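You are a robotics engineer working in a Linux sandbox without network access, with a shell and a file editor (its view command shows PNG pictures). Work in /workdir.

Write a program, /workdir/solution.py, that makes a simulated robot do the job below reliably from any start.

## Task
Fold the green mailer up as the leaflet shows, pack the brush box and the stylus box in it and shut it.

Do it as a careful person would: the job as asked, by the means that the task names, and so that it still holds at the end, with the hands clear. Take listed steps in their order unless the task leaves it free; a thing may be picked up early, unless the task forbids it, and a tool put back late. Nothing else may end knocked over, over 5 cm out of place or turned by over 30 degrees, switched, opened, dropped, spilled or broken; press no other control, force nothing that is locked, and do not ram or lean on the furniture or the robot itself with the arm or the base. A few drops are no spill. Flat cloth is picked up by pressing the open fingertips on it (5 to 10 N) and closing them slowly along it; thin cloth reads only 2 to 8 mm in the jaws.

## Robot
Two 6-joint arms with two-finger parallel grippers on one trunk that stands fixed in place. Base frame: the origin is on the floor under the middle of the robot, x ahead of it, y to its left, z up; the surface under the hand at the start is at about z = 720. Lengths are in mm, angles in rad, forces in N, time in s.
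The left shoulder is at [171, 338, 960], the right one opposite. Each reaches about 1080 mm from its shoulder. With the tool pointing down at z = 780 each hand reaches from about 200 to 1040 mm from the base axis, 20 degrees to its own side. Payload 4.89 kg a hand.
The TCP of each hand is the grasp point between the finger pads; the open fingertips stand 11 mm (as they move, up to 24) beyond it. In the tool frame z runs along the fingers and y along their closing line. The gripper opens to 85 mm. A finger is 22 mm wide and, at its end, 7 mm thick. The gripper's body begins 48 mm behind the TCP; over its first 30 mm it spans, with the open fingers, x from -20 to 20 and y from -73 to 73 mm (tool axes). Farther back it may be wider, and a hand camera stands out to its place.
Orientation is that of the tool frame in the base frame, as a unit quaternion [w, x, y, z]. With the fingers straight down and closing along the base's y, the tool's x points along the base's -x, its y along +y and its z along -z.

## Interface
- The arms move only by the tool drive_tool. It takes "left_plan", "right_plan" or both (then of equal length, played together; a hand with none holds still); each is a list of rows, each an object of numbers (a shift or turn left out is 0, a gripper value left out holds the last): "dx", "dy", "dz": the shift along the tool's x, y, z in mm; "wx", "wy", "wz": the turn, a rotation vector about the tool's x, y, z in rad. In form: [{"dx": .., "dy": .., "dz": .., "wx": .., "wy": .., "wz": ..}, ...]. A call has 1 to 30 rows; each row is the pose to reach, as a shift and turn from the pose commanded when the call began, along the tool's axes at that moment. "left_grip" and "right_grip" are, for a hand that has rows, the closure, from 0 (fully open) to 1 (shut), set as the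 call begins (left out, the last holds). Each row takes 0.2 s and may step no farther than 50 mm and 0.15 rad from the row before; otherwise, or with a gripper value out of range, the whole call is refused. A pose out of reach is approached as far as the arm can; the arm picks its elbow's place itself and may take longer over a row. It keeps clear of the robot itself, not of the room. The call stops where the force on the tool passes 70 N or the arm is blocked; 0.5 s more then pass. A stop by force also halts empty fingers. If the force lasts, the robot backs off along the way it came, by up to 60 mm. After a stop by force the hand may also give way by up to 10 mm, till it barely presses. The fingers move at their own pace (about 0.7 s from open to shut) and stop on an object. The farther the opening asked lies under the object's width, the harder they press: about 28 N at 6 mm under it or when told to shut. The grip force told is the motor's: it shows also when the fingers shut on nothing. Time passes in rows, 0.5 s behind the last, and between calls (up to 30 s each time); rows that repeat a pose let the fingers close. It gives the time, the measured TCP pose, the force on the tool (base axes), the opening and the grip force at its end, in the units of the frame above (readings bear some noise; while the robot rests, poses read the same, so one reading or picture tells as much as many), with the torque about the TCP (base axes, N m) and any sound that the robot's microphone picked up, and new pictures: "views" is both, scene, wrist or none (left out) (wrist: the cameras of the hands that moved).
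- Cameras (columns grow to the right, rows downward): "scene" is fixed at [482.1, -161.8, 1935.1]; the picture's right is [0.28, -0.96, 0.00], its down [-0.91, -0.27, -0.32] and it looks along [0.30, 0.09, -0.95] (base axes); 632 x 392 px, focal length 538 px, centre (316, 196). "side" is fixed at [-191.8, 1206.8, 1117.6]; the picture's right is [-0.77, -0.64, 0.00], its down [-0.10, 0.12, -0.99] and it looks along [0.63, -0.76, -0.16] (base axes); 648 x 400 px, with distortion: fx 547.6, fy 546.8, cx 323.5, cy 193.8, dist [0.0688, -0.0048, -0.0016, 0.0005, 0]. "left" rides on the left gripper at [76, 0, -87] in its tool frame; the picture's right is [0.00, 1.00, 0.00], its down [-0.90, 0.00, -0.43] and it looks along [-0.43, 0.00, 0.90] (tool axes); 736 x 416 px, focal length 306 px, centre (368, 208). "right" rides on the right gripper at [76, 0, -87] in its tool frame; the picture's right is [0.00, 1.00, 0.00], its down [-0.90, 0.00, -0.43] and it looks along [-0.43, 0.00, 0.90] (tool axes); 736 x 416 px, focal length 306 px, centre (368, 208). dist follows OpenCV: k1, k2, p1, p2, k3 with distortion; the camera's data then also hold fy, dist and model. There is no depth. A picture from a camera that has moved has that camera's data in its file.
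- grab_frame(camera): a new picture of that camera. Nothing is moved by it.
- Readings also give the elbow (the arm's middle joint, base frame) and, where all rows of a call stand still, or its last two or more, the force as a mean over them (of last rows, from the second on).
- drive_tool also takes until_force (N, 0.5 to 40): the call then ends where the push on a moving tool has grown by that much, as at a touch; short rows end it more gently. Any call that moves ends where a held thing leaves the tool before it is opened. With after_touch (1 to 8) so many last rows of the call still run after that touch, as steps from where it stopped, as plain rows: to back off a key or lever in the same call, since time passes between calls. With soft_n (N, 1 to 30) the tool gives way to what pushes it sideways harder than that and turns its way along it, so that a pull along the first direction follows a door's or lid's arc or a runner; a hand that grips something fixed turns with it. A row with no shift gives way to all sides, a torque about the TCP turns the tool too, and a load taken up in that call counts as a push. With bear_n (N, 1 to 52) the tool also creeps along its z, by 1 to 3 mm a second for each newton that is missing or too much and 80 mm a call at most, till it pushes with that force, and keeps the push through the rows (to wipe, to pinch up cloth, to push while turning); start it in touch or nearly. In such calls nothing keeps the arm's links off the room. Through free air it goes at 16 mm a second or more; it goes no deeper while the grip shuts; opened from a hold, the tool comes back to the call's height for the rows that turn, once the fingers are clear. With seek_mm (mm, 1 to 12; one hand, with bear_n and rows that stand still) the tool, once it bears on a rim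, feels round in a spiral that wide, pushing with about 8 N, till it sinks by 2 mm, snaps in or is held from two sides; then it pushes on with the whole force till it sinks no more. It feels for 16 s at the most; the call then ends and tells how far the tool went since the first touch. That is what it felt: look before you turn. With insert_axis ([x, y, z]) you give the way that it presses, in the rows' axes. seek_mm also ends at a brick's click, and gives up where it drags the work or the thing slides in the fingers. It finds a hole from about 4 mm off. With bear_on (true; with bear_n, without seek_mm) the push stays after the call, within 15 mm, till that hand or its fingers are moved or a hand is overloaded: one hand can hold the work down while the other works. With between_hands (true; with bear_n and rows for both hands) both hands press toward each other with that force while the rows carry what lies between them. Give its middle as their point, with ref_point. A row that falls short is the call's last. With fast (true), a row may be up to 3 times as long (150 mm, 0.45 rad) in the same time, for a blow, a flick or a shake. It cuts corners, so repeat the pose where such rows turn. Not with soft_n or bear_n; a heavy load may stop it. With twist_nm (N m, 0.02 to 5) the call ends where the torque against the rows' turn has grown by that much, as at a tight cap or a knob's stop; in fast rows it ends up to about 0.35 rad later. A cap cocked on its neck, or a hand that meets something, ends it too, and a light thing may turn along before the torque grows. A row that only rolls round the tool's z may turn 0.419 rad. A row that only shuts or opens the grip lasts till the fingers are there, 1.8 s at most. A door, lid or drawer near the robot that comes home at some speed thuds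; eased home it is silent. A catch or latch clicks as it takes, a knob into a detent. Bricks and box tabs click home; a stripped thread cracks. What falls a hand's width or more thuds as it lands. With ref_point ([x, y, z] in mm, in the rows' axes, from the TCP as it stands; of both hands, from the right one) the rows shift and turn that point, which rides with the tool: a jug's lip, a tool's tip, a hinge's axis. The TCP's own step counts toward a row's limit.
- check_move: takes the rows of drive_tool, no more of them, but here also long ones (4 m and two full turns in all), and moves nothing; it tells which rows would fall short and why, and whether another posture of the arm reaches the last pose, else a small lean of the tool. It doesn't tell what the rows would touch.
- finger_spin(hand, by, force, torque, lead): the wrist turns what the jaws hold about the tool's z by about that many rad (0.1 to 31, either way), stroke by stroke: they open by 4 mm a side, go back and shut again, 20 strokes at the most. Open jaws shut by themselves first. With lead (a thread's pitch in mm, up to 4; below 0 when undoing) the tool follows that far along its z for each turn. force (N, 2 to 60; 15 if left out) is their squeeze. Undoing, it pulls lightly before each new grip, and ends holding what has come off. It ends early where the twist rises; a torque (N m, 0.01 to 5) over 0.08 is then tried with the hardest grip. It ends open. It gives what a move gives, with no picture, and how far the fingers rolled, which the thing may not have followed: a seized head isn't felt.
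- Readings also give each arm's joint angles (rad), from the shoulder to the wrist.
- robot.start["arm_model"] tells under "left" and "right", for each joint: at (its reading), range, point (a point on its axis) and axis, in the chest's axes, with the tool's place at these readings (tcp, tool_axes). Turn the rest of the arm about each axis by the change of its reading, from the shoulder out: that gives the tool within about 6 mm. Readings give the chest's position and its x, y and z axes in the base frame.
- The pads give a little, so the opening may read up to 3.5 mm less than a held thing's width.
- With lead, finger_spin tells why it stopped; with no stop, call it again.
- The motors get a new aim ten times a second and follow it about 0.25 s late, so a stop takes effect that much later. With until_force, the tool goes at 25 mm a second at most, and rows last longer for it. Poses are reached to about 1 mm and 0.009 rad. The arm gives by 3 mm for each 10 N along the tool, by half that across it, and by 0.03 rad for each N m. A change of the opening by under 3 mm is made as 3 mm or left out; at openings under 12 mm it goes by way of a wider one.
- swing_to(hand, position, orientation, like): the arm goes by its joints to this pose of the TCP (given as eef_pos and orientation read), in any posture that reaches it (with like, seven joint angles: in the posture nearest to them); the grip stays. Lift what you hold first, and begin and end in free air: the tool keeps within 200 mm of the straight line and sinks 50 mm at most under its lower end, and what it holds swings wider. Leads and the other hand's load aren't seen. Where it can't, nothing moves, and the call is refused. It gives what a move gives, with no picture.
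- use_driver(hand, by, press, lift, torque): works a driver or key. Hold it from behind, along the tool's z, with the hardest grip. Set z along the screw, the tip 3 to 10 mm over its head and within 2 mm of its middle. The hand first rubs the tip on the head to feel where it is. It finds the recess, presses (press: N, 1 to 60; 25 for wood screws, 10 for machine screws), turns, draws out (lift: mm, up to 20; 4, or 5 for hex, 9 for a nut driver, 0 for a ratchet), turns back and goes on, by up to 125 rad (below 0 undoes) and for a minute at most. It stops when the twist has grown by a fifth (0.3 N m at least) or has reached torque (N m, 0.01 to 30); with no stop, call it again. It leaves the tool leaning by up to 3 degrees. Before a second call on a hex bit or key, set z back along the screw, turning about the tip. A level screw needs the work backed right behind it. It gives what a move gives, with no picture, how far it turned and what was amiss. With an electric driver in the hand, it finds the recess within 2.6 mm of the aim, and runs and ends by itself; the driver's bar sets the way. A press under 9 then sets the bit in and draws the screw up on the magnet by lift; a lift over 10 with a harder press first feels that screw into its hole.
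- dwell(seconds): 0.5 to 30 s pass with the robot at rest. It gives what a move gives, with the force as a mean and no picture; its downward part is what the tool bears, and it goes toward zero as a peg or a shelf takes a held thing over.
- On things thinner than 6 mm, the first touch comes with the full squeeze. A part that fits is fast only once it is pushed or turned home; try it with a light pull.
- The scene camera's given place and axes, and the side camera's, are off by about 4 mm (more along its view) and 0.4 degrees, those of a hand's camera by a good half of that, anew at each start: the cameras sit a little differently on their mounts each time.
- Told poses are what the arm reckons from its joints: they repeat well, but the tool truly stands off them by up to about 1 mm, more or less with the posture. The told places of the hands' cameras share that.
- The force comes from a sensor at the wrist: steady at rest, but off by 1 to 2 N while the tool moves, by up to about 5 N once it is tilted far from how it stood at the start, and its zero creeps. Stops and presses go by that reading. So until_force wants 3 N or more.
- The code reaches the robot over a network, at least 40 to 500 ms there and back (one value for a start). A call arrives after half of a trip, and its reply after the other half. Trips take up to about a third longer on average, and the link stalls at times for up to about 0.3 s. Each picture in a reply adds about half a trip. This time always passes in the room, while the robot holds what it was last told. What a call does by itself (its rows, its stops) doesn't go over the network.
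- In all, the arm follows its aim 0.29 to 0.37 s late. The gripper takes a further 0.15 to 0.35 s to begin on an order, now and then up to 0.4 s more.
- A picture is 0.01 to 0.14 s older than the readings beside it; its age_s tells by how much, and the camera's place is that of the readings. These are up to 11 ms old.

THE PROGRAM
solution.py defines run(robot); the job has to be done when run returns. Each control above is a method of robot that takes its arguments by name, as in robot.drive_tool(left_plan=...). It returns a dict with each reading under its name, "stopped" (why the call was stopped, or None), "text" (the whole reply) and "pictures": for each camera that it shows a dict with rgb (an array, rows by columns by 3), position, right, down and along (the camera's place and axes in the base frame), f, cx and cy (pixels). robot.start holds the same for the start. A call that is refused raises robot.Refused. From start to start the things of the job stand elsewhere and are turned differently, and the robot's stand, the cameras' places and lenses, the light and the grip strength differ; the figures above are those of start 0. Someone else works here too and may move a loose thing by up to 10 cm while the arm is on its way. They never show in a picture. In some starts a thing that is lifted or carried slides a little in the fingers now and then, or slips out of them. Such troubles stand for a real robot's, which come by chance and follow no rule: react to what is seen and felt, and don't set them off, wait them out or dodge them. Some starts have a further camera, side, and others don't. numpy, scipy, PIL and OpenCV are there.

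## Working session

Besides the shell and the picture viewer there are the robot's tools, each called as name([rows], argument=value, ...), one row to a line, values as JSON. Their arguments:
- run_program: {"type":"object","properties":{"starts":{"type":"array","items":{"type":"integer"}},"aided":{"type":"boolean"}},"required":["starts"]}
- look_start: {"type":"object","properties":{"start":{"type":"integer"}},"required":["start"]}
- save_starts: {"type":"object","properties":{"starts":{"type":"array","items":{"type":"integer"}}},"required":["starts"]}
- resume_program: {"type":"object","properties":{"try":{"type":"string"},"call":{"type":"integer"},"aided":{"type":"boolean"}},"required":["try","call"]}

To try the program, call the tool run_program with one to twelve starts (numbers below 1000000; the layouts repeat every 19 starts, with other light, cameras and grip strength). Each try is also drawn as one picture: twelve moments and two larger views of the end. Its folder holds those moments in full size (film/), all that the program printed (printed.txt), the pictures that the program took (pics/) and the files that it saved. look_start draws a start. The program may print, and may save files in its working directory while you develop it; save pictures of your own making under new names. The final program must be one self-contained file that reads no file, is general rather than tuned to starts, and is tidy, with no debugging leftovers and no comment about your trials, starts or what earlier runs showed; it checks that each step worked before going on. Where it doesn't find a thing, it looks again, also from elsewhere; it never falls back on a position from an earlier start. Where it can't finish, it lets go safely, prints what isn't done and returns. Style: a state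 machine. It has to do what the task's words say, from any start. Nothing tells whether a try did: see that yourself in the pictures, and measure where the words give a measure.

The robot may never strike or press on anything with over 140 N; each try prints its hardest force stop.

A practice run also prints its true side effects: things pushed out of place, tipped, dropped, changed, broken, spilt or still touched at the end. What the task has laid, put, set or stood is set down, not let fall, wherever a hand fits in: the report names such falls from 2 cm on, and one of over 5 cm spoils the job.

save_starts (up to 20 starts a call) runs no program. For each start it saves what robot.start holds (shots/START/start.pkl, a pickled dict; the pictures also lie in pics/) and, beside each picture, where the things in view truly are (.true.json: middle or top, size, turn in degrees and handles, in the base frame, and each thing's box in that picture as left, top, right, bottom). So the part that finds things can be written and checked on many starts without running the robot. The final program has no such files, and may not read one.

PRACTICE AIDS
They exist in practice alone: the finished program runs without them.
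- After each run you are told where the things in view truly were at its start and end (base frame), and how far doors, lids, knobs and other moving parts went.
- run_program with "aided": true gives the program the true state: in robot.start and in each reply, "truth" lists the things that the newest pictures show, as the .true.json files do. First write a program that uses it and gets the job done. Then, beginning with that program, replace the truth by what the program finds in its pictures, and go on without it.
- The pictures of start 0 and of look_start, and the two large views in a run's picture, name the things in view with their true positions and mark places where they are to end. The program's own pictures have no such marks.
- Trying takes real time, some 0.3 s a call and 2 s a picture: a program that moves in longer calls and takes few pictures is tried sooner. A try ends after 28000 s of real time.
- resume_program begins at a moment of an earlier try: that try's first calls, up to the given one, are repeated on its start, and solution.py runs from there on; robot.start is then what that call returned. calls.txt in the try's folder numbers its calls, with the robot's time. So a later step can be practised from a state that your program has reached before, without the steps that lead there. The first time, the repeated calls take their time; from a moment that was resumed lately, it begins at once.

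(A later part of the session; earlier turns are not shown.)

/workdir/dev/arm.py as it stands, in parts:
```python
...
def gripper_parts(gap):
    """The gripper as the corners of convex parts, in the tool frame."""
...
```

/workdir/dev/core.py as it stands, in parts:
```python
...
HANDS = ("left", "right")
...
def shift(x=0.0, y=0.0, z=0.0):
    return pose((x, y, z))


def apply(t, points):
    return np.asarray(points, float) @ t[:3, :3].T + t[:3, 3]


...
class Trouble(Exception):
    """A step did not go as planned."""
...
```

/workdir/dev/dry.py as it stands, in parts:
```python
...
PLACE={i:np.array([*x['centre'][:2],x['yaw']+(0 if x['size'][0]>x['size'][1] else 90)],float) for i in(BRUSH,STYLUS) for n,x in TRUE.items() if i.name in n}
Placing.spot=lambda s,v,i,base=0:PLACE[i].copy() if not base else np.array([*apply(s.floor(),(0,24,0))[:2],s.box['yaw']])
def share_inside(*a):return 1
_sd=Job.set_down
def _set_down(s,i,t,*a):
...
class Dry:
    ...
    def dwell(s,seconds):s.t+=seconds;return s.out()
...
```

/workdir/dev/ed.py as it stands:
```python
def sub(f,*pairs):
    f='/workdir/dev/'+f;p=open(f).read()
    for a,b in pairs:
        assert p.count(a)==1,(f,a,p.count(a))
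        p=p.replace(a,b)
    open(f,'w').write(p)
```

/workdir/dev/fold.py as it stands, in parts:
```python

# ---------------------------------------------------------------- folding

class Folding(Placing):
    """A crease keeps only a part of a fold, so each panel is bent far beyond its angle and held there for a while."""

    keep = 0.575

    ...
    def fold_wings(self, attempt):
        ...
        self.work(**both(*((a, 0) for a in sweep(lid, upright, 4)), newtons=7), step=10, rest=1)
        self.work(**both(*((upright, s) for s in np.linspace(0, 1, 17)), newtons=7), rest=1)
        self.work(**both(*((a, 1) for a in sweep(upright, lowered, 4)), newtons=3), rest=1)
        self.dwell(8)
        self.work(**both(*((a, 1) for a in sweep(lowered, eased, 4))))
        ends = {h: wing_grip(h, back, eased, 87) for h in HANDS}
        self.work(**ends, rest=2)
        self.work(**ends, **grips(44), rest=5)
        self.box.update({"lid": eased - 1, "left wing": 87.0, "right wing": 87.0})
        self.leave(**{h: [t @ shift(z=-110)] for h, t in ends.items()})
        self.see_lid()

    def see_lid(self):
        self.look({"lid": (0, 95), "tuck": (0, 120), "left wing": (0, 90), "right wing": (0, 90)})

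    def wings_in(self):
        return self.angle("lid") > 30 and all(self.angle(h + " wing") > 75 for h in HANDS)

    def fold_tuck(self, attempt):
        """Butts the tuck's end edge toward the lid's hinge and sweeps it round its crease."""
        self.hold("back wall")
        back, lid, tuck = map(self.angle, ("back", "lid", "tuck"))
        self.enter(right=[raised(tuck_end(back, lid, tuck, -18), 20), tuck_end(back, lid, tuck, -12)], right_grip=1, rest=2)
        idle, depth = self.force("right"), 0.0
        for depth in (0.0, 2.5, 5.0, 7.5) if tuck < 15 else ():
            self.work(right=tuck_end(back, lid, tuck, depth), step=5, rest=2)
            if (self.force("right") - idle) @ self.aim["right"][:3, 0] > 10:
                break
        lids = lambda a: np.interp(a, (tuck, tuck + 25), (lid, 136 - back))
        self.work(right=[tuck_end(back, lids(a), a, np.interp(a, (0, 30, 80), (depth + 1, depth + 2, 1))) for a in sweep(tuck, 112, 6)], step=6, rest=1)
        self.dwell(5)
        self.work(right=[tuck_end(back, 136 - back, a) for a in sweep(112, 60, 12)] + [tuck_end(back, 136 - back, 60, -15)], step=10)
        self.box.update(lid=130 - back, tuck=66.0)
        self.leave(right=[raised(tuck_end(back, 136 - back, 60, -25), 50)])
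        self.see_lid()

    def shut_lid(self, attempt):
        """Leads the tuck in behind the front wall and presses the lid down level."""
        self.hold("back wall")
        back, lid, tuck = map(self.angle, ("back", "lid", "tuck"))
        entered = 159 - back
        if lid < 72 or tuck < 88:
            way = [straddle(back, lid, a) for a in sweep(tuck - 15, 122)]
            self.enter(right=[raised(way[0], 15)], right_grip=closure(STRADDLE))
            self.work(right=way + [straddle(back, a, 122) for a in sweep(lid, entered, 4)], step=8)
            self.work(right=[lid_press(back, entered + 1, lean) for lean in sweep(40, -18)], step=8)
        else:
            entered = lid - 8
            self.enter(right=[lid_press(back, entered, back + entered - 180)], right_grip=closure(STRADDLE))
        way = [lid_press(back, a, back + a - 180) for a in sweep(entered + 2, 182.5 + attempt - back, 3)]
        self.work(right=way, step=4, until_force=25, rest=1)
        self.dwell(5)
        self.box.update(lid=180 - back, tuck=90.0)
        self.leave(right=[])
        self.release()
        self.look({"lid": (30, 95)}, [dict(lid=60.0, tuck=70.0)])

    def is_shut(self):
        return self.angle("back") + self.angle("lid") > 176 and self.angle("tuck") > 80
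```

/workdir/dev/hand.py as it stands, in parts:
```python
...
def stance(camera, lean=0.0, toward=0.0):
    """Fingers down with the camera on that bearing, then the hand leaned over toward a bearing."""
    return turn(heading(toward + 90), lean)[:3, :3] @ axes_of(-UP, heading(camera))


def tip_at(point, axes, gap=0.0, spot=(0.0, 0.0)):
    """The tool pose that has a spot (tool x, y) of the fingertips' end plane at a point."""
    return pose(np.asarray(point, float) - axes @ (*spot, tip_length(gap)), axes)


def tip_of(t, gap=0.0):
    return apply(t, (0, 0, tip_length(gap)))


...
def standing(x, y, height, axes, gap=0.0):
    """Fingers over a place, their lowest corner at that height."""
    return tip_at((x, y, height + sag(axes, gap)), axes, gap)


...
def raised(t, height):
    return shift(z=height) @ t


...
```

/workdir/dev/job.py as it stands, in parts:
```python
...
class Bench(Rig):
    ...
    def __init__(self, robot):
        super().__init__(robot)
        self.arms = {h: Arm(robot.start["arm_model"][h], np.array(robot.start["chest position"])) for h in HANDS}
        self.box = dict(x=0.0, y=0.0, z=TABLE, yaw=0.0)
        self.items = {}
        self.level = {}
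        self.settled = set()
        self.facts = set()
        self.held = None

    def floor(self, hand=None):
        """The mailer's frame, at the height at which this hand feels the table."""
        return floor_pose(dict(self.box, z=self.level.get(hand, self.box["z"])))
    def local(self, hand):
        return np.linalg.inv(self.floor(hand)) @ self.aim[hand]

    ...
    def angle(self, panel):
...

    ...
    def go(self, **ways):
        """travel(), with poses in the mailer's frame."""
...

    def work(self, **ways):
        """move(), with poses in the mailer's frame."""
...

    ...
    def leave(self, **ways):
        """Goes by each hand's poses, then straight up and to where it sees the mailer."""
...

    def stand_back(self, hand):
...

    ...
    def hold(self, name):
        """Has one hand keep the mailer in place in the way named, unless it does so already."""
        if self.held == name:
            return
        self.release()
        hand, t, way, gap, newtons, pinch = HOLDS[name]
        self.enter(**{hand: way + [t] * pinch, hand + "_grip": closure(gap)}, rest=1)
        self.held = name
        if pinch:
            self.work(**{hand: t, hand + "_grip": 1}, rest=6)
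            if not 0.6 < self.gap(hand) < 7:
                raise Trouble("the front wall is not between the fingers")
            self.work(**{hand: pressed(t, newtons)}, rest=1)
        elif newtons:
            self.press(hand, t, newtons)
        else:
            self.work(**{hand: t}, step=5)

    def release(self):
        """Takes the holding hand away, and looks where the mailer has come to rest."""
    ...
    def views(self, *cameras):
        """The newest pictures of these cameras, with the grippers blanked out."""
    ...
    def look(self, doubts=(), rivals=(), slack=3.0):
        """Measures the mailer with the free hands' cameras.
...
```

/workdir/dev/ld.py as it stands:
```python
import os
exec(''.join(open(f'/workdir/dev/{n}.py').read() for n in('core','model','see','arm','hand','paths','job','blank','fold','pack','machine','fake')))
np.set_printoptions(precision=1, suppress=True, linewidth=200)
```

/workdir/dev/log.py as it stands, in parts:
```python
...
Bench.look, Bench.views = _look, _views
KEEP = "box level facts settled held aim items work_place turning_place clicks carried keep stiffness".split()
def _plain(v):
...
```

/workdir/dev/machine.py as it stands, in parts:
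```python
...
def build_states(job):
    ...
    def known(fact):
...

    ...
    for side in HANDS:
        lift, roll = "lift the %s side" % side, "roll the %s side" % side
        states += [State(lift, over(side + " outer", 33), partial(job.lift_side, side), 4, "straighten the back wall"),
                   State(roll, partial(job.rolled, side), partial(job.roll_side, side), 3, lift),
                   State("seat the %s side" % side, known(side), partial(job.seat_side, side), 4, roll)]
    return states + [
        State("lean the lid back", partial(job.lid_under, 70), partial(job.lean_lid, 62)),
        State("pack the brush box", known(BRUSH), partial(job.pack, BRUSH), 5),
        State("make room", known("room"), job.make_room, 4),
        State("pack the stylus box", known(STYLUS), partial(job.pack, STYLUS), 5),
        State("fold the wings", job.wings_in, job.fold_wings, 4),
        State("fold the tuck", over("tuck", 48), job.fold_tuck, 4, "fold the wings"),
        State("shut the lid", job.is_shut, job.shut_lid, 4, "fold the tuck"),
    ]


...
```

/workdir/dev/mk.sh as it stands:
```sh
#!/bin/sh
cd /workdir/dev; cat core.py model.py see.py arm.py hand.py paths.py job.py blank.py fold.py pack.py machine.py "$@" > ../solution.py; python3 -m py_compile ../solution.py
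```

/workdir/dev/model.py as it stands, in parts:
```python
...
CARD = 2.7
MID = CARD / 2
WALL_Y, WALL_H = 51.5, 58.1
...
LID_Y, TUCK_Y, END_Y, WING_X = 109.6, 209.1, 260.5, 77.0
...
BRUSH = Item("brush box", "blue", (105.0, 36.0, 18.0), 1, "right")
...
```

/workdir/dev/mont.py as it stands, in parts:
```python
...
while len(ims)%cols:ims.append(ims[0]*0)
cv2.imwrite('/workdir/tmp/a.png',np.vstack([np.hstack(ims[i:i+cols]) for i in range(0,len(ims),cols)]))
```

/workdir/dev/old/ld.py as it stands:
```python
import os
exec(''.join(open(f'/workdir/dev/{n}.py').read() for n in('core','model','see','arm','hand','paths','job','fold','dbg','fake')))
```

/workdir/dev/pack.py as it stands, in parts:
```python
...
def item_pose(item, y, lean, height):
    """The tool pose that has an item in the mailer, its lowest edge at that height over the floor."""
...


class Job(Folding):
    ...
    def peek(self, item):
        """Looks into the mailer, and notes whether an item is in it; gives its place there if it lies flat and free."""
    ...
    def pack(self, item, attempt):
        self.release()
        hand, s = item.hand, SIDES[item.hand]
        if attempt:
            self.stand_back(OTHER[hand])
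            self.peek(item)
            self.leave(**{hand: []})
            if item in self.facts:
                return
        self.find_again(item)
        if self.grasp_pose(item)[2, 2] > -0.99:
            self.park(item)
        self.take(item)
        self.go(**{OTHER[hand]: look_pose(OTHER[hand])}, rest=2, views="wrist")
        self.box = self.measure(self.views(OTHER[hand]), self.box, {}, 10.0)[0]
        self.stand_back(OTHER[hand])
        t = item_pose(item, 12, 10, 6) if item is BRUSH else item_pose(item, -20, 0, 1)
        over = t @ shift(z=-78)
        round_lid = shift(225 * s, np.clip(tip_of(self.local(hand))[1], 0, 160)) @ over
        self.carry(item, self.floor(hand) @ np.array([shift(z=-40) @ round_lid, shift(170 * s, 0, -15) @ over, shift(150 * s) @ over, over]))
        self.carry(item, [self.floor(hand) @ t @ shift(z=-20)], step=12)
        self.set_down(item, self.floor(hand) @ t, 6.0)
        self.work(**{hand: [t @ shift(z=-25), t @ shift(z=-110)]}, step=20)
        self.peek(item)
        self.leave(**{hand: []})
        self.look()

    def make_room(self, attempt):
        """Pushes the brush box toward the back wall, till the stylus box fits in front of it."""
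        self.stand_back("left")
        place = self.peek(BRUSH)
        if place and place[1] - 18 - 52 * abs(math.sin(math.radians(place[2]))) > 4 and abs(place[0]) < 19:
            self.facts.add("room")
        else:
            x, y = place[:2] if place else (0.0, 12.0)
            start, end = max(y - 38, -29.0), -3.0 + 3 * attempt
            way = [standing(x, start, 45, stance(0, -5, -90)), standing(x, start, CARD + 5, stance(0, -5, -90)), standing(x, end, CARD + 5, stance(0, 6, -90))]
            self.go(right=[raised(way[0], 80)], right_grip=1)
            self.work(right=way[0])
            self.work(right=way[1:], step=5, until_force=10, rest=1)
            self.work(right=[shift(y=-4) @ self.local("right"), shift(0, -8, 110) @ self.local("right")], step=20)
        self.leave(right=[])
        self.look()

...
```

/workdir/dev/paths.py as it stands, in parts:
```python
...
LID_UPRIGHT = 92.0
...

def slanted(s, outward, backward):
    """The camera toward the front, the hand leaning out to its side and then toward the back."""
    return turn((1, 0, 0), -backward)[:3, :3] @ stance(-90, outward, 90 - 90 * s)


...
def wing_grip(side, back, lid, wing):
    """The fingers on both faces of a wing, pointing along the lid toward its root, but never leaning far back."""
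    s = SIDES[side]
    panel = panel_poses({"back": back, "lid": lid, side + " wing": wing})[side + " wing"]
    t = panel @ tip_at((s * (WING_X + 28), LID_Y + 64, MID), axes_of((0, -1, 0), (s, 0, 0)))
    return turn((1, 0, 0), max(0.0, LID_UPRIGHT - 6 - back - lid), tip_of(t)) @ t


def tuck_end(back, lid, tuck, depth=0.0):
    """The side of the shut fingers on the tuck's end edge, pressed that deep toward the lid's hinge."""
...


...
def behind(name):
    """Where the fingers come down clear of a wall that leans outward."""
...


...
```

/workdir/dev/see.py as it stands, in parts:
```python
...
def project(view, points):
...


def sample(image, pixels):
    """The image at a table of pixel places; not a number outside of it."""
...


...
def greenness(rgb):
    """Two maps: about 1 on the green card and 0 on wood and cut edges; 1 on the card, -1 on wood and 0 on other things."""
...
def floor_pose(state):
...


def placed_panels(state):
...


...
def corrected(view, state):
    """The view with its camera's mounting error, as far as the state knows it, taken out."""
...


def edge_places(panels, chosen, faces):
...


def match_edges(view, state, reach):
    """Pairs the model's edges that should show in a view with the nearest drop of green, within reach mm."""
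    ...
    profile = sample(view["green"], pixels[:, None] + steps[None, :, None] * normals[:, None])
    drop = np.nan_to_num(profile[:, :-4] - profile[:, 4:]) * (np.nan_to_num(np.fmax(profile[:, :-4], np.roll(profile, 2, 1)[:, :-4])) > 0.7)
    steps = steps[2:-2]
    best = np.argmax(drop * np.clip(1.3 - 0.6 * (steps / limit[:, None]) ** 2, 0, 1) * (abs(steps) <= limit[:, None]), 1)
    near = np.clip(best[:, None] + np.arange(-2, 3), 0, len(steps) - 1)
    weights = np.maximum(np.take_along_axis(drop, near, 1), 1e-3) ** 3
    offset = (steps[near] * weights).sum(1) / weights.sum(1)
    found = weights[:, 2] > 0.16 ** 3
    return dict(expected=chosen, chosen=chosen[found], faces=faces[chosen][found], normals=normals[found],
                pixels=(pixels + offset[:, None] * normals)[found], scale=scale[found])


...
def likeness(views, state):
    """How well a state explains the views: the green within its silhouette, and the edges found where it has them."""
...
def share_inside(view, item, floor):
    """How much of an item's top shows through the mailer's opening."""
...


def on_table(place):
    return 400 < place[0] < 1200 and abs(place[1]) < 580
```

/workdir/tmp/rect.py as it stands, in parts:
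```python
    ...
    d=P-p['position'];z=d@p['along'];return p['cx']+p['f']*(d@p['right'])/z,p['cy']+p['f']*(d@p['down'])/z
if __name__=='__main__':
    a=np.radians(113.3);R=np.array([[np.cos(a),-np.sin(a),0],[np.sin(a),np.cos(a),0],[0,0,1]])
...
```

```bash
cd /workdir/dev && cat ld.py; cat h1.py; cat > ../tmp/t20.py <<'EOF'
import sys,pickle,glob
exec(''.join(open(f'/workdir/dev/{n}.py').read() for n in('core','model','see')))
np.set_printoptions(precision=0, suppress=True, linewidth=220)
def load(run,n):
    d=pickle.load(open(glob.glob(f'/workdir/runs/{run}*/look_{n:04d}.pkl')[0],'rb'))
    vs=[]
    for w in d['views']:
        rgb=cv2.imdecode(w['png'],1);hid=np.unpackbits(w['hid'])[:rgb.shape[0]*rgb.shape[1]].reshape(rgb.shape[:2])>0
        g,e=greenness(rgb);vs.append(dict(w,rgb=rgb,hidden=hid,green=np.where(hid,np.nan,g),evidence=e*~hid))
    d['views']=vs;return d
def draw(v,st,col=(255,0,255)):
    im=v['rgb'].copy();im=cv2.resize(im,None,fx=3,fy=3,interpolation=cv2.INTER_CUBIC);m=match_edges(v,st,3);P=placed_panels(st);c=corrected(v,st)
    if m:
        for p in project(c,edge_places(P,m['expected'],np.full(len(m['expected']),MID))):cv2.circle(im,tuple(((p+.5)*3).astype(int)),1,col,-1)
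        for p in m['pixels']:cv2.circle(im,tuple(((p+.5)*3).astype(int)),1,(255,255,0),-1)
    u=(project(c,apply(P[0],(0,0,50)))*3).astype(int);x0,y0=np.maximum(u-240,0)
    return cv2.resize(im[y0:y0+480,x0:x0+480],(480,480))
if __name__=='__main__':
    ims=[]
    for n in (309,318,328,337):
        d=load('040',n);st={**d['after'],**{k:v for k,v in d['truth'].items() if k not in d['settled']}};V=d['views']
        print(n,{k:round(st[k]) for k in('lid','tuck','left wing','right wing')},d['truth'].get('back'))
        for name,rng in(('left wing',range(0,95,10)),('right wing',range(0,95,10)),('lid',st['lid']+np.arange(-15,10,2.5))):
            print(' ',name,np.array([likeness(V,{**st,name:float(a)})-likeness(V,st) for a in rng]))
        ims.append(np.vstack([draw(v,st) for v in V[:2]]))
    cv2.imwrite('/workdir/tmp/a.png',np.hstack(ims)[...,::-1])
EOF
python3 ../tmp/t20.py
```

```text
import os
exec(''.join(open(f'/workdir/dev/{n}.py').read() for n in('core','model','see','arm','hand','paths','job','blank','fold','pack','machine','fake')))
np.set_printoptions(precision=1, suppress=True, linewidth=200)
def HOOK(g):
    def bend(hand, push, first, last, back_to, seconds=8.0):
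        g.work(**{hand: [push(a) for a in sweep(first, 120, 12)]}, step=15, rest=1); scene(g, "120")
        for a in (135, 146, last):
            g.work(**{hand: push(a)}, step=15, rest=1); scene(g, a)
        g.dwell(seconds); scene(g, "held")
        for a in (135, 110, 70):
            g.work(**{hand: push(a)}, step=15, rest=1); scene(g, a)
    g.bend = bend
    g.fold_back(0)
    return True
309 {'lid': 34, 'tuck': 0, 'left wing': 86, 'right wing': 86} None
  left wing [-59. -43. -26. -14. -20. -30. -31. -25.   0.   0.]
  right wing [-60. -43. -24. -14. -22. -28. -29. -22.  -3.  -0.]
  lid [-251. -184.  -56.  -43.   17.  -17.    0.  123.   48.   -6.]
318 {'lid': 40, 'tuck': 67, 'left wing': 87, 'right wing': 87} 90.2
  left wing [ 0. -0. -3.  1. -0.  0.  0.  0.  0.  0.]
  right wing [-33. -25. -11.  -3.  -8. -12. -12. -10.   0.   0.]
  lid [-69. -50. -50. -44. -26. -11.   0.  14.  14.  -8.]
328 {'lid': 82, 'tuck': 97, 'left wing': 89, 'right wing': 89} 90.4
  left wing [-63. -61. -55. -38. -24. -21. -12.   8.   0.   0.]
  right wing [-98. -93. -86. -62. -24. -25. -12.   2.   0.   0.]
  lid [-119.  -80.  -75.  -58.  -32.  -10.    0.   10.    6.   -3.]
337 {'lid': 92, 'tuck': 88, 'left wing': 89, 'right wing': 89} None
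  left wing [-64. -61. -51. -31. -30. -25. -18.   1.   0.   0.]
  right wing [-91. -85. -73. -25. -26. -22. -16.   2.   0.   0.]
  lid [-77. -14.  60.  67.  69.  53.   0.  -1.  -1.  -2.]Traceback (most recent call last):
  File "/workdir/dev/../tmp/t20.py", line 26, in <module>
    cv2.imwrite('/workdir/tmp/a.png',np.hstack(ims)[...,::-1])
                                     ~~~~~~~~~^^^^^
    return _nx.concatenate(arrs, 1, dtype=dtype, casting=casting)
           ~~~~~~~~~~~~~~~^^^^^^^^^^^^^^^^^^^^^^^^^^^^^^^^^^^^^^^
ValueError: all the input array dimensions except for the concatenation axis must match exactly, but along dimension 0, the array at index 0 has size 960 and the array at index 1 has size 480
```

View /workdir/tmp/a.png

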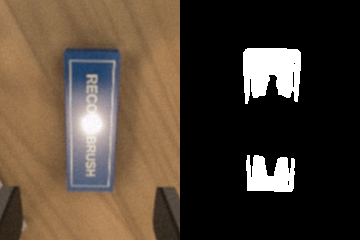

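```bash
cd /workdir/dev && sed -i 's/ims.append(np.vstack(\[draw(v,st) for v in V\[:2\]\]))/ims+=[draw(v,st) for v in V[:2]][:2*(n!=309)]/; s/np.hstack(ims)\[/np.vstack([np.hstack(ims[:3]),np.hstack(ims[3:]+ims[:1])])[/' ../tmp/t20.py && python3 ../tmp/t20.py >/dev/null
```

```text
(no output)
```

View /workdir/tmp/a.png

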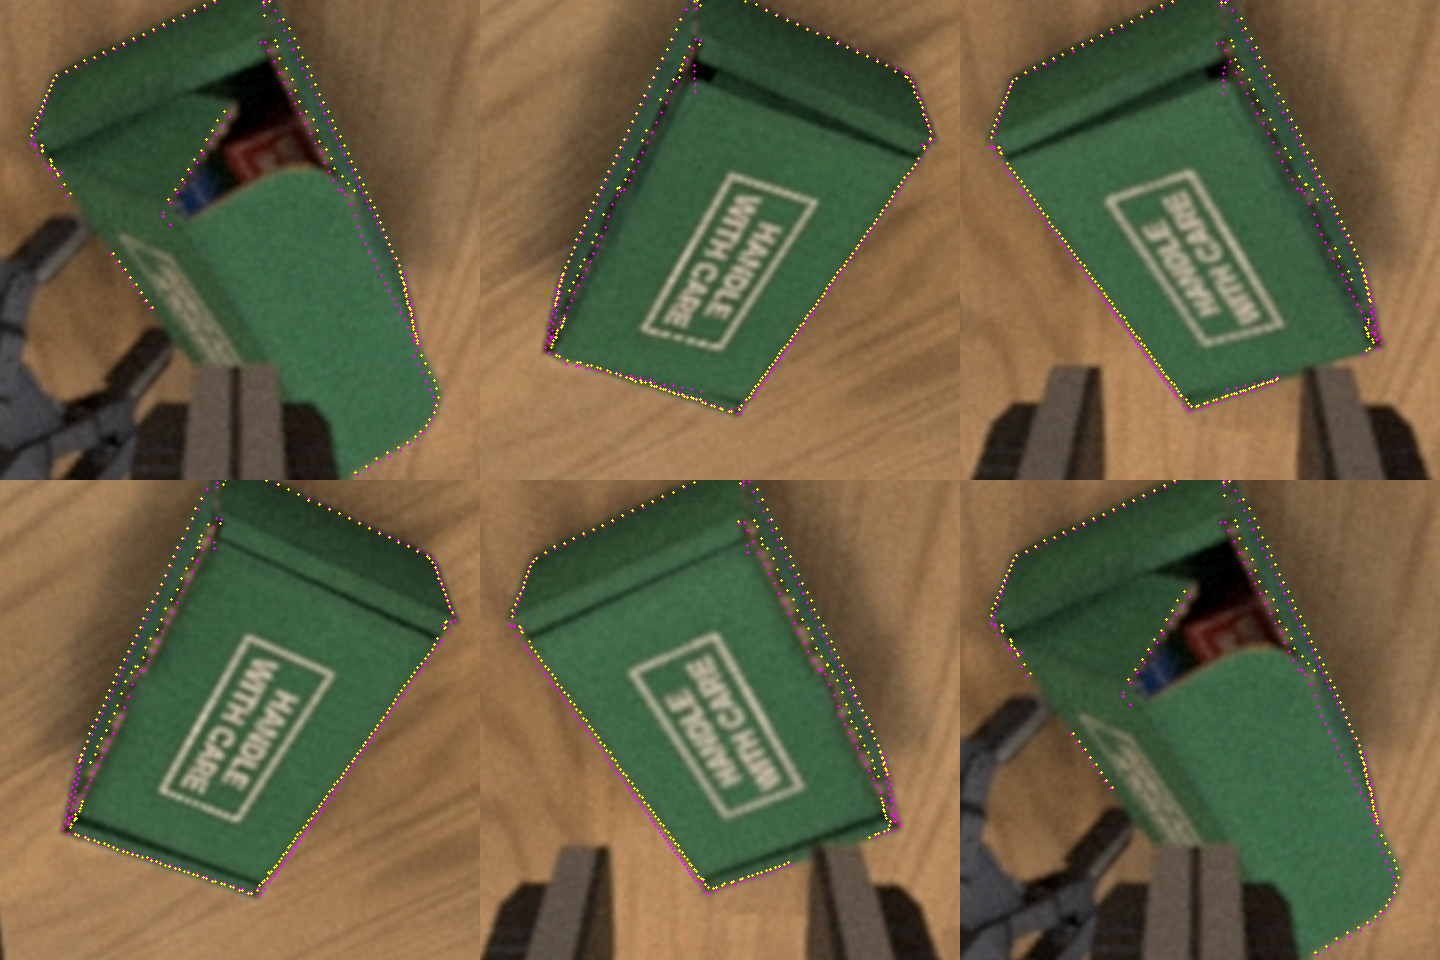

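```bash
cd /workdir/dev && python3 - <<'EOF'
exec(open('ed.py').read())
sub('see.py',
('''def on_table(place):''','''def lid_gape(view, floor):
    """The angle by which a nearly shut lid stands open, from where its green ends in a view from behind."""
    x, z = np.meshgrid(np.arange(-50, 51, 5.0), np.arange(WALL_H - 6, WALL_H + 45, 0.5))
    green = sample(view["green"], project(view, apply(floor, np.stack([x, np.full_like(x, 3.5 - WALL_Y), z], -1))))
    shown = np.isfinite(green).all(0)
    if shown.sum() < 4:
        raise Trouble("the lid's edge is hidden")
    top = z[::-1, 0][np.argmax(np.median(green[::-1, shown], 1) > 0.55)]
    return math.degrees(math.asin((top - WALL_H) / (TUCK_Y - LID_Y)))


def on_table(place):'''))
sub('paths.py',
('''def slanted(s''','''def rear_pose():
    """The left camera behind the mailer, looking over its lid."""
    return tip_at((0, 75, 165), stance(90, 28, 90))


def slanted(s'''),
('''(s * (WING_X + 28), LID_Y + 64, MID)''','''(s * (WING_X + 26), LID_Y + 66, MID)'''))
sub('fold.py',
('''        self.release()
        back, lid = self.angle("back"), self.angle("lid")
        upright, lowered, eased = LID_UPRIGHT - back, 148 + 3 * attempt - back, 133 + 3 * attempt - back
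''','''        self.release()
        if attempt:
            self.settled -= set(WINGS)
            self.look({"lid": (-40, 95), **dict.fromkeys(WINGS, (0, 90))})
        back, lid = self.angle("back"), self.angle("lid")
        upright, lowered, eased = LID_UPRIGHT - back, 150 + 3 * attempt - back, 135 + 3 * attempt - back
'''),
('''        self.box.update({"lid": eased - 1, "left wing": 87.0, "right wing": 87.0})
        self.leave(**{h: [t @ shift(z=-110)] for h, t in ends.items()})
        self.see_lid()

    def see_lid(self):
        self.look({"lid": (0, 95), "tuck": (0, 120), "left wing": (0, 90), "right wing": (0, 90)})

    def wings_in(self):
        return self.angle("lid") > 30 and all(self.angle(h + " wing") > 75 for h in HANDS)
''','''        self.box.update(dict.fromkeys(WINGS, 87.0), lid=eased - 8)
        self.leave(**{h: [t @ shift(z=-110)] for h, t in ends.items()})
        self.look({"lid": (0, 95), **dict.fromkeys(WINGS, (45, 90))})
        if self.wings_in():
            self.box.update(dict.fromkeys(WINGS, 87.0))
            self.settled.update(WINGS)

    def wings_in(self):
        return self.angle("lid") > 29 and all(self.angle(wing) > 72 for wing in WINGS)
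'''),
('''        self.leave(right=[raised(tuck_end(back, 136 - back, 60, -25), 50)])
        self.see_lid()
''','''        self.leave(right=[raised(tuck_end(back, 136 - back, 60, -25), 50)])
        self.look({"lid": (0, 95), "tuck": (0, 120)})
'''),
('''        self.work(right=way, step=4, until_force=25, rest=1)
        self.dwell(5)
        self.box.update(lid=180 - back, tuck=90.0)
        self.leave(right=[])
        self.release()
        self.look({"lid": (30, 95)}, [dict(lid=60.0, tuck=70.0)])

    def is_shut(self):
        return self.angle("back") + self.angle("lid") > 176 and self.angle("tuck") > 80
''','''        self.work(right=way, step=4, until_force=20, rest=1)
        self.dwell(5)
        self.box.update(lid=180 - back, tuck=90.0)
        self.leave(right=[])
        self.release()
        self.go(left=rear_pose(), left_grip=0, rest=2, views="wrist")
        gape = lid_gape(corrected(self.views("left")[0], self.box), floor_pose(self.box))
        self.leave(left=[])
        self.box.update(lid=180 - back - gape, tuck=90 + gape)
        if gape < 3:
            self.facts.add("shut")
        elif gape > 20:
            self.look({"lid": (0, 75), "tuck": (0, 120)}, [dict(lid=55.0, tuck=70.0)])
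'''),
('''# ---------------------------------------------------------------- folding

''','''# ---------------------------------------------------------------- folding

WINGS = ("left wing", "right wing")


'''))
sub('machine.py',
('job.is_shut','known("shut")'),
('known("room")','lambda: job.room > 6'))
sub('job.py',
('''        self.held = None

    def floor(''','''        self.held = None
        self.room = 0.0

    def floor('''))
sub('pack.py',
('item_pose(item, -20, 0, 1)','item_pose(item, min(self.room, 13) - 25, 0, 1)'),
('''        """Pushes the brush box toward the back wall, till the stylus box fits in front of it."""
        self.stand_back("left")
        place = self.peek(BRUSH)
        if place and place[1] - 18 - 52 * abs(math.sin(math.radians(place[2]))) > 4 and abs(place[0]) < 19:
            self.facts.add("room")
        else:
            x, y = place[:2] if place else (0.0, 12.0)
            start, end = max(y - 38, -29.0), -3.0 + 3 * attempt
            way = [standing(x, start, 45, stance(0, -5, -90)), standing(x, start, CARD + 5, stance(0, -5, -90)), standing(x, end, CARD + 5, stance(0, 6, -90))]
            self.go(right=[raised(way[0], 80)], right_grip=1)
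            self.work(right=way[0])
            self.work(right=way[1:], step=5, until_force=10, rest=1)
            self.work(right=[shift(y=-4) @ self.local("right"), shift(0, -8, 110) @ self.local("right")], step=20)
        self.leave(right=[])
''','''        """Pushes the brush box to the back wall, so that the stylus box and the tuck fit in front of it."""
        self.stand_back("left")
        x, y, _ = self.peek(BRUSH) or (0.0, 12.0, 0.0)
        start = standing(x, max(y - 38, -29.0), CARD + 5, stance(0, -5, -90))
        self.go(right=raised(start, 120), right_grip=1)
        self.work(right=raised(start, 37))
        self.work(right=[start, standing(x, 2 + 2 * attempt, CARD + 5, stance(0, 6, -90))], step=5, until_force=10, rest=1)
        end = self.local("right")
        self.work(right=[shift(y=-4) @ end, shift(0, -8, 110) @ end], step=20)
        place = self.peek(BRUSH)
        self.room = place[1] - 18 - 52 * abs(math.sin(math.radians(place[2]))) if place else tip_of(end)[1] + 9
        self.leave(right=[])
'''))
sub('log.py',('carried keep stiffness','carried room'))
sub('dry.py',('def share_inside(*a):return 1','def share_inside(*a):return 1\ndef lid_gape(*a):return 0'),('(0,24,0)','(0,30,0)'))
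EOF
python3 - <<'EOF'
exec(open('/workdir/dev/ld.py').read())
v=dict(cx=368,cy=208,f=306)
for nm,t in(('rear',rear_pose()),):
    v.update(position=apply(t,(76,0,-87)),right=t[:3,:3]@(0,1,0),down=t[:3,:3]@(-.9,0,-.43),along=t[:3,:3]@(-.43,0,.9))
    print(v['position'],project(v,[(-50,-48,52),(50,-48,52),(0,-48,103),(0,51,58)]),project(v,apply(t,gripper_parts(85)[0])).round())
EOF
for s in 7 3; do timeout 250 python3 dry.py $s 2>&1 | cut -c1-230 > /tmp/dry$s.txt & done; wait; tail -n +8 /tmp/dry7.txt; echo; tail -n +7 /tmp/dry3.txt
```

```text
[  0.  194.2 227.3] [[316.2 210.5]
 [418.8 210.5]
 [367.5 257.6]
 [367.5 135.1]] [[471. 295.]
 [487. 295.]
 [531. 382.]
 [509. 382.]
 [479. 250.]
 [496. 250.]
 [550. 329.]
 [526. 329.]]
roll the left side call 106 enter<roll_side rows 16: {(l, left inner): (0, back+pad, 15)}
roll the right side call 138 enter<roll_side rows 16: {(r, right inner): (0, back+pad, 15)}
the mailer is folded, packed and shut
dry 7 226 calls 743 s

roll the left side call 107 enter<roll_side rows 16: {(l, left inner): (0, back+pad, 15)}
roll the right side call 140 enter<roll_side rows 16: {(r, right inner): (0, back+pad, 15)}
the mailer is folded, packed and shut
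dry 3 249 calls 794 s
```

```bash
cd /workdir/dev && ./mk.sh log.py
```

```text
(no output)
```

run_program(starts=[0,2,3,10], aided=true)

```text
start 0: the program ran to its end; ended at 985 s after 323 calls; force stops 0; side effects: none; picture: runs/041_start0/film.png
truly, at the start (base frame, mm): green mailer middle [826.0, 44.0, 721.0], turned 113.0 degrees; brush box middle [906.0, -216.0, 729.0], turned -166.0 degrees; green mailer inside top [822.0, 42.0, 723.0], turned 113.0 degrees; stylus box middle [938.0, 320.0, 729.0], turned -123.0 degrees; green mailer left lid wing middle [718.0, -109.0, 721.0], turned to 0.0 degrees (shut 90.0, open 0.0); green mailer tuck flap middle [610.0, -49.0, 721.0], turned to -0.0 degrees (shut 90.0, open 0.0); green mailer lid middle [679.0, -19.0, 721.0], turned to -0.0 degrees (shut 90.0, open 0.0); green mailer left back ear middle [796.0, -86.0, 721.0], turned to 0.0 degrees (shut 90.0, open 0.0); sandwich press switch middle [770.0, -659.0, 928.0], turned to -7.0 degrees (shut -7.0, open 7.0); green mailer back wall middle [752.0, 12.0, 721.0], turned to -0.0 degrees (shut 90.0, open 0.0); green mailer left inner wall middle [898.0, -123.0, 721.0], turned to -0.0 degrees (shut 90.0, open 0.0)
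truly, at the end (base frame, mm): green mailer middle [684.0, -19.0, 721.0], turned -58.0 degrees; brush box middle [711.0, -4.0, 732.0], turned 122.0 degrees; green mailer inside top [688.0, -17.0, 723.0], turned -58.0 degrees; stylus box middle [667.0, -28.0, 732.0], turned -58.0 degrees; green mailer right wall top middle [729.0, -92.0, 779.0], turned to 94.3 degrees (shut 90.0, open 0.0); green mailer left wall top middle [640.0, 53.0, 779.0], turned to 93.8 degrees (shut 90.0, open 0.0); green mailer right lid wing middle [725.0, -85.0, 757.0], turned to 88.9 degrees (shut 90.0, open 0.0); green mailer right front ear middle [704.0, -107.0, 749.0], turned to 89.4 degrees (shut 90.0, open 0.0); green mailer left lid wing middle [644.0, 47.0, 757.0], turned to 88.9 degrees (shut 90.0, open 0.0); green mailer left front ear middle [615.0, 38.0, 749.0], turned to 89.4 degrees (shut 90.0, open 0.0); green mailer right outer wall middle [731.0, -95.0, 751.0], turned to 89.5 degrees (shut 90.0, open 0.0); green mailer left outer wall middle [638.0, 56.0, 751.0], turned to 89.5 degrees (shut 90.0, open 0.0); green mailer right inner wall middle [727.0, -89.0, 751.0], turned to 85.0 degrees (shut 90.0, open 0.0); green mailer left inner wall middle [642.0, 50.0, 751.0], turned to 85.5 degrees (shut 90.0, open 0.0); green mailer lid middle [685.0, -19.0, 778.0], turned to 90.1 degrees (shut 90.0, open 0.0); green mailer right back ear middle [753.0, -77.0, 749.0], turned to 89.5 degrees (shut 90.0, open 0.0)
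truly, parts that move: green mailer left lid wing turns from 90 (shut) to 0 (open) degrees: 0 at the start, 0 to 92.2 on the way, 88.9 at the end; green mailer tuck flap turns from 90 (shut) to 0 (open) degrees: -0 at the start, -0 to 120 on the way, 89.5 at the end; green mailer lid turns from 90 (shut) to 0 (open) degrees: -0 at the start, -57.1 to 90.1 on the way, 90.1 at the end; green mailer left back ear turns from 90 (shut) to 0 (open) degrees: 0 at the start, -23.4 to 151.1 on the way, 89.5 at the end; sandwich press switch turns from -7 (shut) to 7 (open) degrees: -7 at the start, -7 to -7 on the way, -7 at the end; green mailer back wall turns from 90 (shut) to 0 (open) degrees: -0 at the start, -0 to 146.3 on the way, 91.1 at the end; green mailer left inner wall turns from 90 (shut) to 0 (open) degrees: -0 at the start, -0 to 109.8 on the way, 85.5 at the end; green mailer left wall top turns from 90 (shut) to 0 (open) degrees: -0 at the start, -0 to 94.1 on the way, 93.8 at the end
[241] pack the brush box: the brush box is not in the fingers
DONE
t985 fmax36 repeats: {'place the blank': 2, 'lift the front wall': 3, 'pack the brush box': 2}

start 2: the program ran to its end; ended at 956 s after 307 calls; force stops 0; side effects: none; picture: runs/041_start2/film.png
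truly, at the start (base frame, mm): green mailer middle [815.0, -143.0, 721.0], turned 139.0 degrees; brush box middle [864.0, -417.0, 729.0], turned 142.0 degrees; green mailer inside top [812.0, -146.0, 723.0], turned 139.0 degrees; stylus box middle [833.0, 150.0, 729.0], turned -57.0 degrees; green mailer tuck flap middle [661.0, -320.0, 721.0], turned to -0.0 degrees (shut 90.0, open 0.0); green mailer lid middle [710.0, -263.0, 721.0], turned to -0.0 degrees (shut 90.0, open 0.0); green mailer left lid wing middle [784.0, -328.0, 721.0], turned to 0.0 degrees (shut 90.0, open 0.0); green mailer right lid wing middle [636.0, -199.0, 721.0], turned to 0.0 degrees (shut 90.0, open 0.0); green mailer right inner wall middle [678.0, -24.0, 721.0], turned to -0.0 degrees (shut 90.0, open 0.0); green mailer back wall middle [762.0, -204.0, 721.0], turned to -0.0 degrees (shut 90.0, open 0.0); green mailer left back ear middle [844.0, -273.0, 721.0], turned to 0.0 degrees (shut 90.0, open 0.0); green mailer right wall top middle [702.0, -45.0, 721.0], turned to -0.0 degrees (shut 90.0, open 0.0); green mailer right outer wall middle [726.0, -66.0, 721.0], turned to -0.0 degrees (shut 90.0, open 0.0); green mailer right back ear middle [682.0, -132.0, 721.0], turned to 0.0 degrees (shut 90.0, open 0.0); green mailer right front ear middle [786.0, -13.0, 721.0], turned to -0.0 degrees (shut 90.0, open 0.0); sandwich press switch middle [720.0, -859.0, 928.0], turned to -7.0 degrees (shut -7.0, open 7.0)
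truly, at the end (base frame, mm): green mailer middle [684.0, -15.0, 721.0], turned -58.0 degrees; brush box middle [709.0, -2.0, 732.0], turned -58.0 degrees; green mailer inside top [687.0, -13.0, 723.0], turned -58.0 degrees; stylus box middle [671.0, -22.0, 732.0], turned -58.0 degrees; green mailer right wall top middle [728.0, -88.0, 779.0], turned to 92.1 degrees (shut 90.0, open 0.0); green mailer left wall top middle [639.0, 57.0, 779.0], turned to 93.6 degrees (shut 90.0, open 0.0); green mailer right lid wing middle [725.0, -81.0, 757.0], turned to 88.9 degrees (shut 90.0, open 0.0); green mailer right front ear middle [703.0, -103.0, 749.0], turned to 89.4 degrees (shut 90.0, open 0.0); green mailer left lid wing middle [644.0, 51.0, 757.0], turned to 88.9 degrees (shut 90.0, open 0.0); green mailer left front ear middle [614.0, 42.0, 749.0], turned to 89.4 degrees (shut 90.0, open 0.0); green mailer right outer wall middle [730.0, -91.0, 751.0], turned to 89.5 degrees (shut 90.0, open 0.0); green mailer right inner wall middle [726.0, -85.0, 751.0], turned to 87.2 degrees (shut 90.0, open 0.0); green mailer left outer wall middle [637.0, 60.0, 751.0], turned to 89.5 degrees (shut 90.0, open 0.0); green mailer left inner wall middle [641.0, 54.0, 751.0], turned to 85.7 degrees (shut 90.0, open 0.0); green mailer lid middle [684.0, -15.0, 778.0], turned to 89.9 degrees (shut 90.0, open 0.0); green mailer right back ear middle [752.0, -73.0, 749.0], turned to 89.5 degrees (shut 90.0, open 0.0)
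truly, parts that move: green mailer tuck flap turns from 90 (shut) to 0 (open) degrees: -0 at the start, -0 to 120.2 on the way, 89.7 at the end; green mailer lid turns from 90 (shut) to 0 (open) degrees: -0 at the start, -59.1 to 89.9 on the way, 89.9 at the end; green mailer left lid wing turns from 90 (shut) to 0 (open) degrees: 0 at the start, -0.3 to 91.9 on the way, 88.9 at the end; green mailer right lid wing turns from 90 (shut) to 0 (open) degrees: 0 at the start, 0 to 93.2 on the way, 88.9 at the end; green mailer right inner wall turns from 90 (shut) to 0 (open) degrees: -0 at the start, -0 to 109.7 on the way, 87.2 at the end; green mailer back wall turns from 90 (shut) to 0 (open) degrees: -0 at the start, -0 to 147 on the way, 91.2 at the end; green mailer left back ear turns from 90 (shut) to 0 (open) degrees: 0 at the start, -25.5 to 155.4 on the way, 89.5 at the end; green mailer right wall top turns from 90 (shut) to 0 (open) degrees: -0 at the start, -0.4 to 98.4 on the way, 92.1 at the end
DONE
t955 fmax38 repeats: {'place the blank': 2, 'lift the front wall': 2, 'roll the right side': 2}

start 3: the program ran to its end; ended at 864 s after 305 calls; force stops 0; side effects: none; picture: runs/041_start3/film.png
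truly, at the start (base frame, mm): green mailer middle [872.0, -28.0, 721.0], turned 100.0 degrees; brush box middle [1020.0, -311.0, 729.0], turned 168.0 degrees; green mailer inside top [868.0, -29.0, 723.0], turned 100.0 degrees; stylus box middle [1010.0, 267.0, 729.0], turned -70.0 degrees; green mailer left lid wing middle [732.0, -153.0, 721.0], turned to 0.0 degrees (shut 90.0, open 0.0); green mailer left back ear middle [813.0, -148.0, 721.0], turned to 0.0 degrees (shut 90.0, open 0.0); green mailer right lid wing middle [697.0, 40.0, 721.0], turned to 0.0 degrees (shut 90.0, open 0.0); green mailer left inner wall middle [904.0, -207.0, 721.0], turned to -0.0 degrees (shut 90.0, open 0.0); green mailer right inner wall middle [840.0, 150.0, 721.0], turned to -0.0 degrees (shut 90.0, open 0.0); green mailer left wall top middle [898.0, -176.0, 721.0], turned to -0.0 degrees (shut 90.0, open 0.0); green mailer right back ear middle [775.0, 63.0, 721.0], turned to 0.0 degrees (shut 90.0, open 0.0); green mailer tuck flap middle [641.0, -70.0, 721.0], turned to -0.0 degrees (shut 90.0, open 0.0); green mailer left outer wall middle [892.0, -144.0, 721.0], turned to -0.0 degrees (shut 90.0, open 0.0); green mailer right wall top middle [845.0, 119.0, 721.0], turned to -0.0 degrees (shut 90.0, open 0.0); green mailer lid middle [715.0, -56.0, 721.0], turned to -0.0 degrees (shut 90.0, open 0.0); green mailer right outer wall middle [851.0, 87.0, 721.0], turned to -0.0 degrees (shut 90.0, open 0.0)
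truly, at the end (base frame, mm): green mailer middle [679.0, -18.0, 721.0], turned -57.0 degrees; brush box middle [704.0, -3.0, 732.0], turned -57.0 degrees; green mailer inside top [682.0, -16.0, 723.0], turned -57.0 degrees; stylus box middle [668.0, -25.0, 732.0], turned -57.0 degrees; green mailer left wall top middle [633.0, 54.0, 779.0], turned to 93.8 degrees (shut 90.0, open 0.0); green mailer right wall top middle [725.0, -90.0, 779.0], turned to 92.2 degrees (shut 90.0, open 0.0); green mailer left lid wing middle [637.0, 47.0, 758.0], turned to 88.9 degrees (shut 90.0, open 0.0); green mailer right lid wing middle [721.0, -83.0, 758.0], turned to 88.9 degrees (shut 90.0, open 0.0); green mailer left front ear middle [608.0, 38.0, 749.0], turned to 89.4 degrees (shut 90.0, open 0.0); green mailer right front ear middle [700.0, -105.0, 749.0], turned to 89.4 degrees (shut 90.0, open 0.0); green mailer left outer wall middle [631.0, 56.0, 751.0], turned to 89.5 degrees (shut 90.0, open 0.0); green mailer right outer wall middle [727.0, -92.0, 751.0], turned to 89.5 degrees (shut 90.0, open 0.0); green mailer left inner wall middle [635.0, 50.0, 751.0], turned to 85.5 degrees (shut 90.0, open 0.0); green mailer right inner wall middle [723.0, -86.0, 751.0], turned to 87.1 degrees (shut 90.0, open 0.0); green mailer lid middle [679.0, -18.0, 779.0], turned to 89.7 degrees (shut 90.0, open 0.0); green mailer left back ear middle [657.0, 69.0, 749.0], turned to 89.5 degrees (shut 90.0, open 0.0)
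truly, parts that move: green mailer left lid wing turns from 90 (shut) to 0 (open) degrees: 0 at the start, -0.4 to 92.9 on the way, 88.9 at the end; green mailer left back ear turns from 90 (shut) to 0 (open) degrees: 0 at the start, -24.3 to 153 on the way, 89.5 at the end; green mailer right lid wing turns from 90 (shut) to 0 (open) degrees: 0 at the start, 0 to 92 on the way, 88.9 at the end; green mailer left inner wall turns from 90 (shut) to 0 (open) degrees: -0 at the start, -0 to 110.1 on the way, 85.5 at the end; green mailer right inner wall turns from 90 (shut) to 0 (open) degrees: -0 at the start, -0 to 99.7 on the way, 87.1 at the end; green mailer left wall top turns from 90 (shut) to 0 (open) degrees: -0 at the start, -0 to 94.1 on the way, 93.8 at the end; green mailer right back ear turns from 90 (shut) to 0 (open) degrees: 0 at the start, -24.3 to 151.7 on the way, 89.5 at the end; green mailer tuck flap turns from 90 (shut) to 0 (open) degrees: -0 at the start, -0 to 120 on the way, 89.9 at the end
DONE
t864 fmax37 repeats: {'place the blank': 2, 'lift the front wall': 2}

start 10: the program ran to its end; ended at 894 s after 318 calls; force stops 0; side effects: none; picture: runs/041_start10/film.png
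truly, at the start (base frame, mm): green mailer middle [861.0, 31.0, 721.0], turned 94.0 degrees; brush box middle [1008.0, -207.0, 729.0], turned -90.0 degrees; green mailer inside top [857.0, 31.0, 723.0], turned 94.0 degrees; stylus box middle [940.0, 312.0, 729.0], turned -119.0 degrees; green mailer right lid wing middle [695.0, 119.0, 721.0], turned to 0.0 degrees (shut 90.0, open 0.0); green mailer left lid wing middle [708.0, -77.0, 721.0], turned to 0.0 degrees (shut 90.0, open 0.0); green mailer tuck flap middle [627.0, 16.0, 721.0], turned to -0.0 degrees (shut 90.0, open 0.0); green mailer right back ear middle [775.0, 133.0, 721.0], turned to 0.0 degrees (shut 90.0, open 0.0); green mailer lid middle [702.0, 21.0, 721.0], turned to -0.0 degrees (shut 90.0, open 0.0); green mailer left back ear middle [789.0, -81.0, 721.0], turned to 0.0 degrees (shut 90.0, open 0.0); green mailer right inner wall middle [849.0, 212.0, 721.0], turned to -0.0 degrees (shut 90.0, open 0.0); green mailer right wall top middle [851.0, 181.0, 721.0], turned to -0.0 degrees (shut 90.0, open 0.0); green mailer right outer wall middle [854.0, 148.0, 721.0], turned to -0.0 degrees (shut 90.0, open 0.0); green mailer back wall middle [781.0, 26.0, 721.0], turned to -0.0 degrees (shut 90.0, open 0.0)
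truly, at the end (base frame, mm): green mailer middle [680.0, -19.0, 721.0], turned -58.0 degrees; brush box middle [707.0, -6.0, 732.0], turned -58.0 degrees; green mailer inside top [683.0, -17.0, 723.0], turned -58.0 degrees; stylus box middle [669.0, -25.0, 732.0], turned -57.0 degrees; green mailer right wall top middle [725.0, -91.0, 779.0], turned to 93.3 degrees (shut 90.0, open 0.0); green mailer left wall top middle [635.0, 53.0, 779.0], turned to 94.1 degrees (shut 90.0, open 0.0); green mailer right lid wing middle [722.0, -84.0, 758.0], turned to 88.9 degrees (shut 90.0, open 0.0); green mailer left lid wing middle [640.0, 47.0, 758.0], turned to 88.9 degrees (shut 90.0, open 0.0); green mailer right front ear middle [700.0, -107.0, 749.0], turned to 89.4 degrees (shut 90.0, open 0.0); green mailer left front ear middle [610.0, 37.0, 749.0], turned to 89.4 degrees (shut 90.0, open 0.0); green mailer right outer wall middle [727.0, -94.0, 751.0], turned to 89.5 degrees (shut 90.0, open 0.0); green mailer left outer wall middle [633.0, 56.0, 751.0], turned to 89.5 degrees (shut 90.0, open 0.0); green mailer right inner wall middle [723.0, -88.0, 751.0], turned to 86.0 degrees (shut 90.0, open 0.0); green mailer left inner wall middle [637.0, 50.0, 751.0], turned to 85.1 degrees (shut 90.0, open 0.0); green mailer lid middle [681.0, -19.0, 779.0], turned to 89.9 degrees (shut 90.0, open 0.0); green mailer right back ear middle [749.0, -76.0, 749.0], turned to 89.5 degrees (shut 90.0, open 0.0)
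truly, parts that move: green mailer right lid wing turns from 90 (shut) to 0 (open) degrees: 0 at the start, -0.1 to 91.8 on the way, 88.9 at the end; green mailer left lid wing turns from 90 (shut) to 0 (open) degrees: 0 at the start, -0.5 to 92.4 on the way, 88.9 at the end; green mailer tuck flap turns from 90 (shut) to 0 (open) degrees: -0 at the start, -0 to 118.3 on the way, 89.7 at the end; green mailer right back ear turns from 90 (shut) to 0 (open) degrees: 0 at the start, -23.5 to 151.1 on the way, 89.5 at the end; green mailer lid turns from 90 (shut) to 0 (open) degrees: -0 at the start, -59.2 to 89.9 on the way, 89.9 at the end; green mailer left back ear turns from 90 (shut) to 0 (open) degrees: 0 at the start, -23.5 to 153.2 on the way, 89.5 at the end; green mailer right inner wall turns from 90 (shut) to 0 (open) degrees: -0 at the start, -0 to 109 on the way, 86 at the end; green mailer right wall top turns from 90 (shut) to 0 (open) degrees: -0 at the start, -0.4 to 98.3 on the way, 93.3 at the end
DONE
t894 fmax35 repeats: {'place the blank': 2, 'lift the front wall': 4}
```

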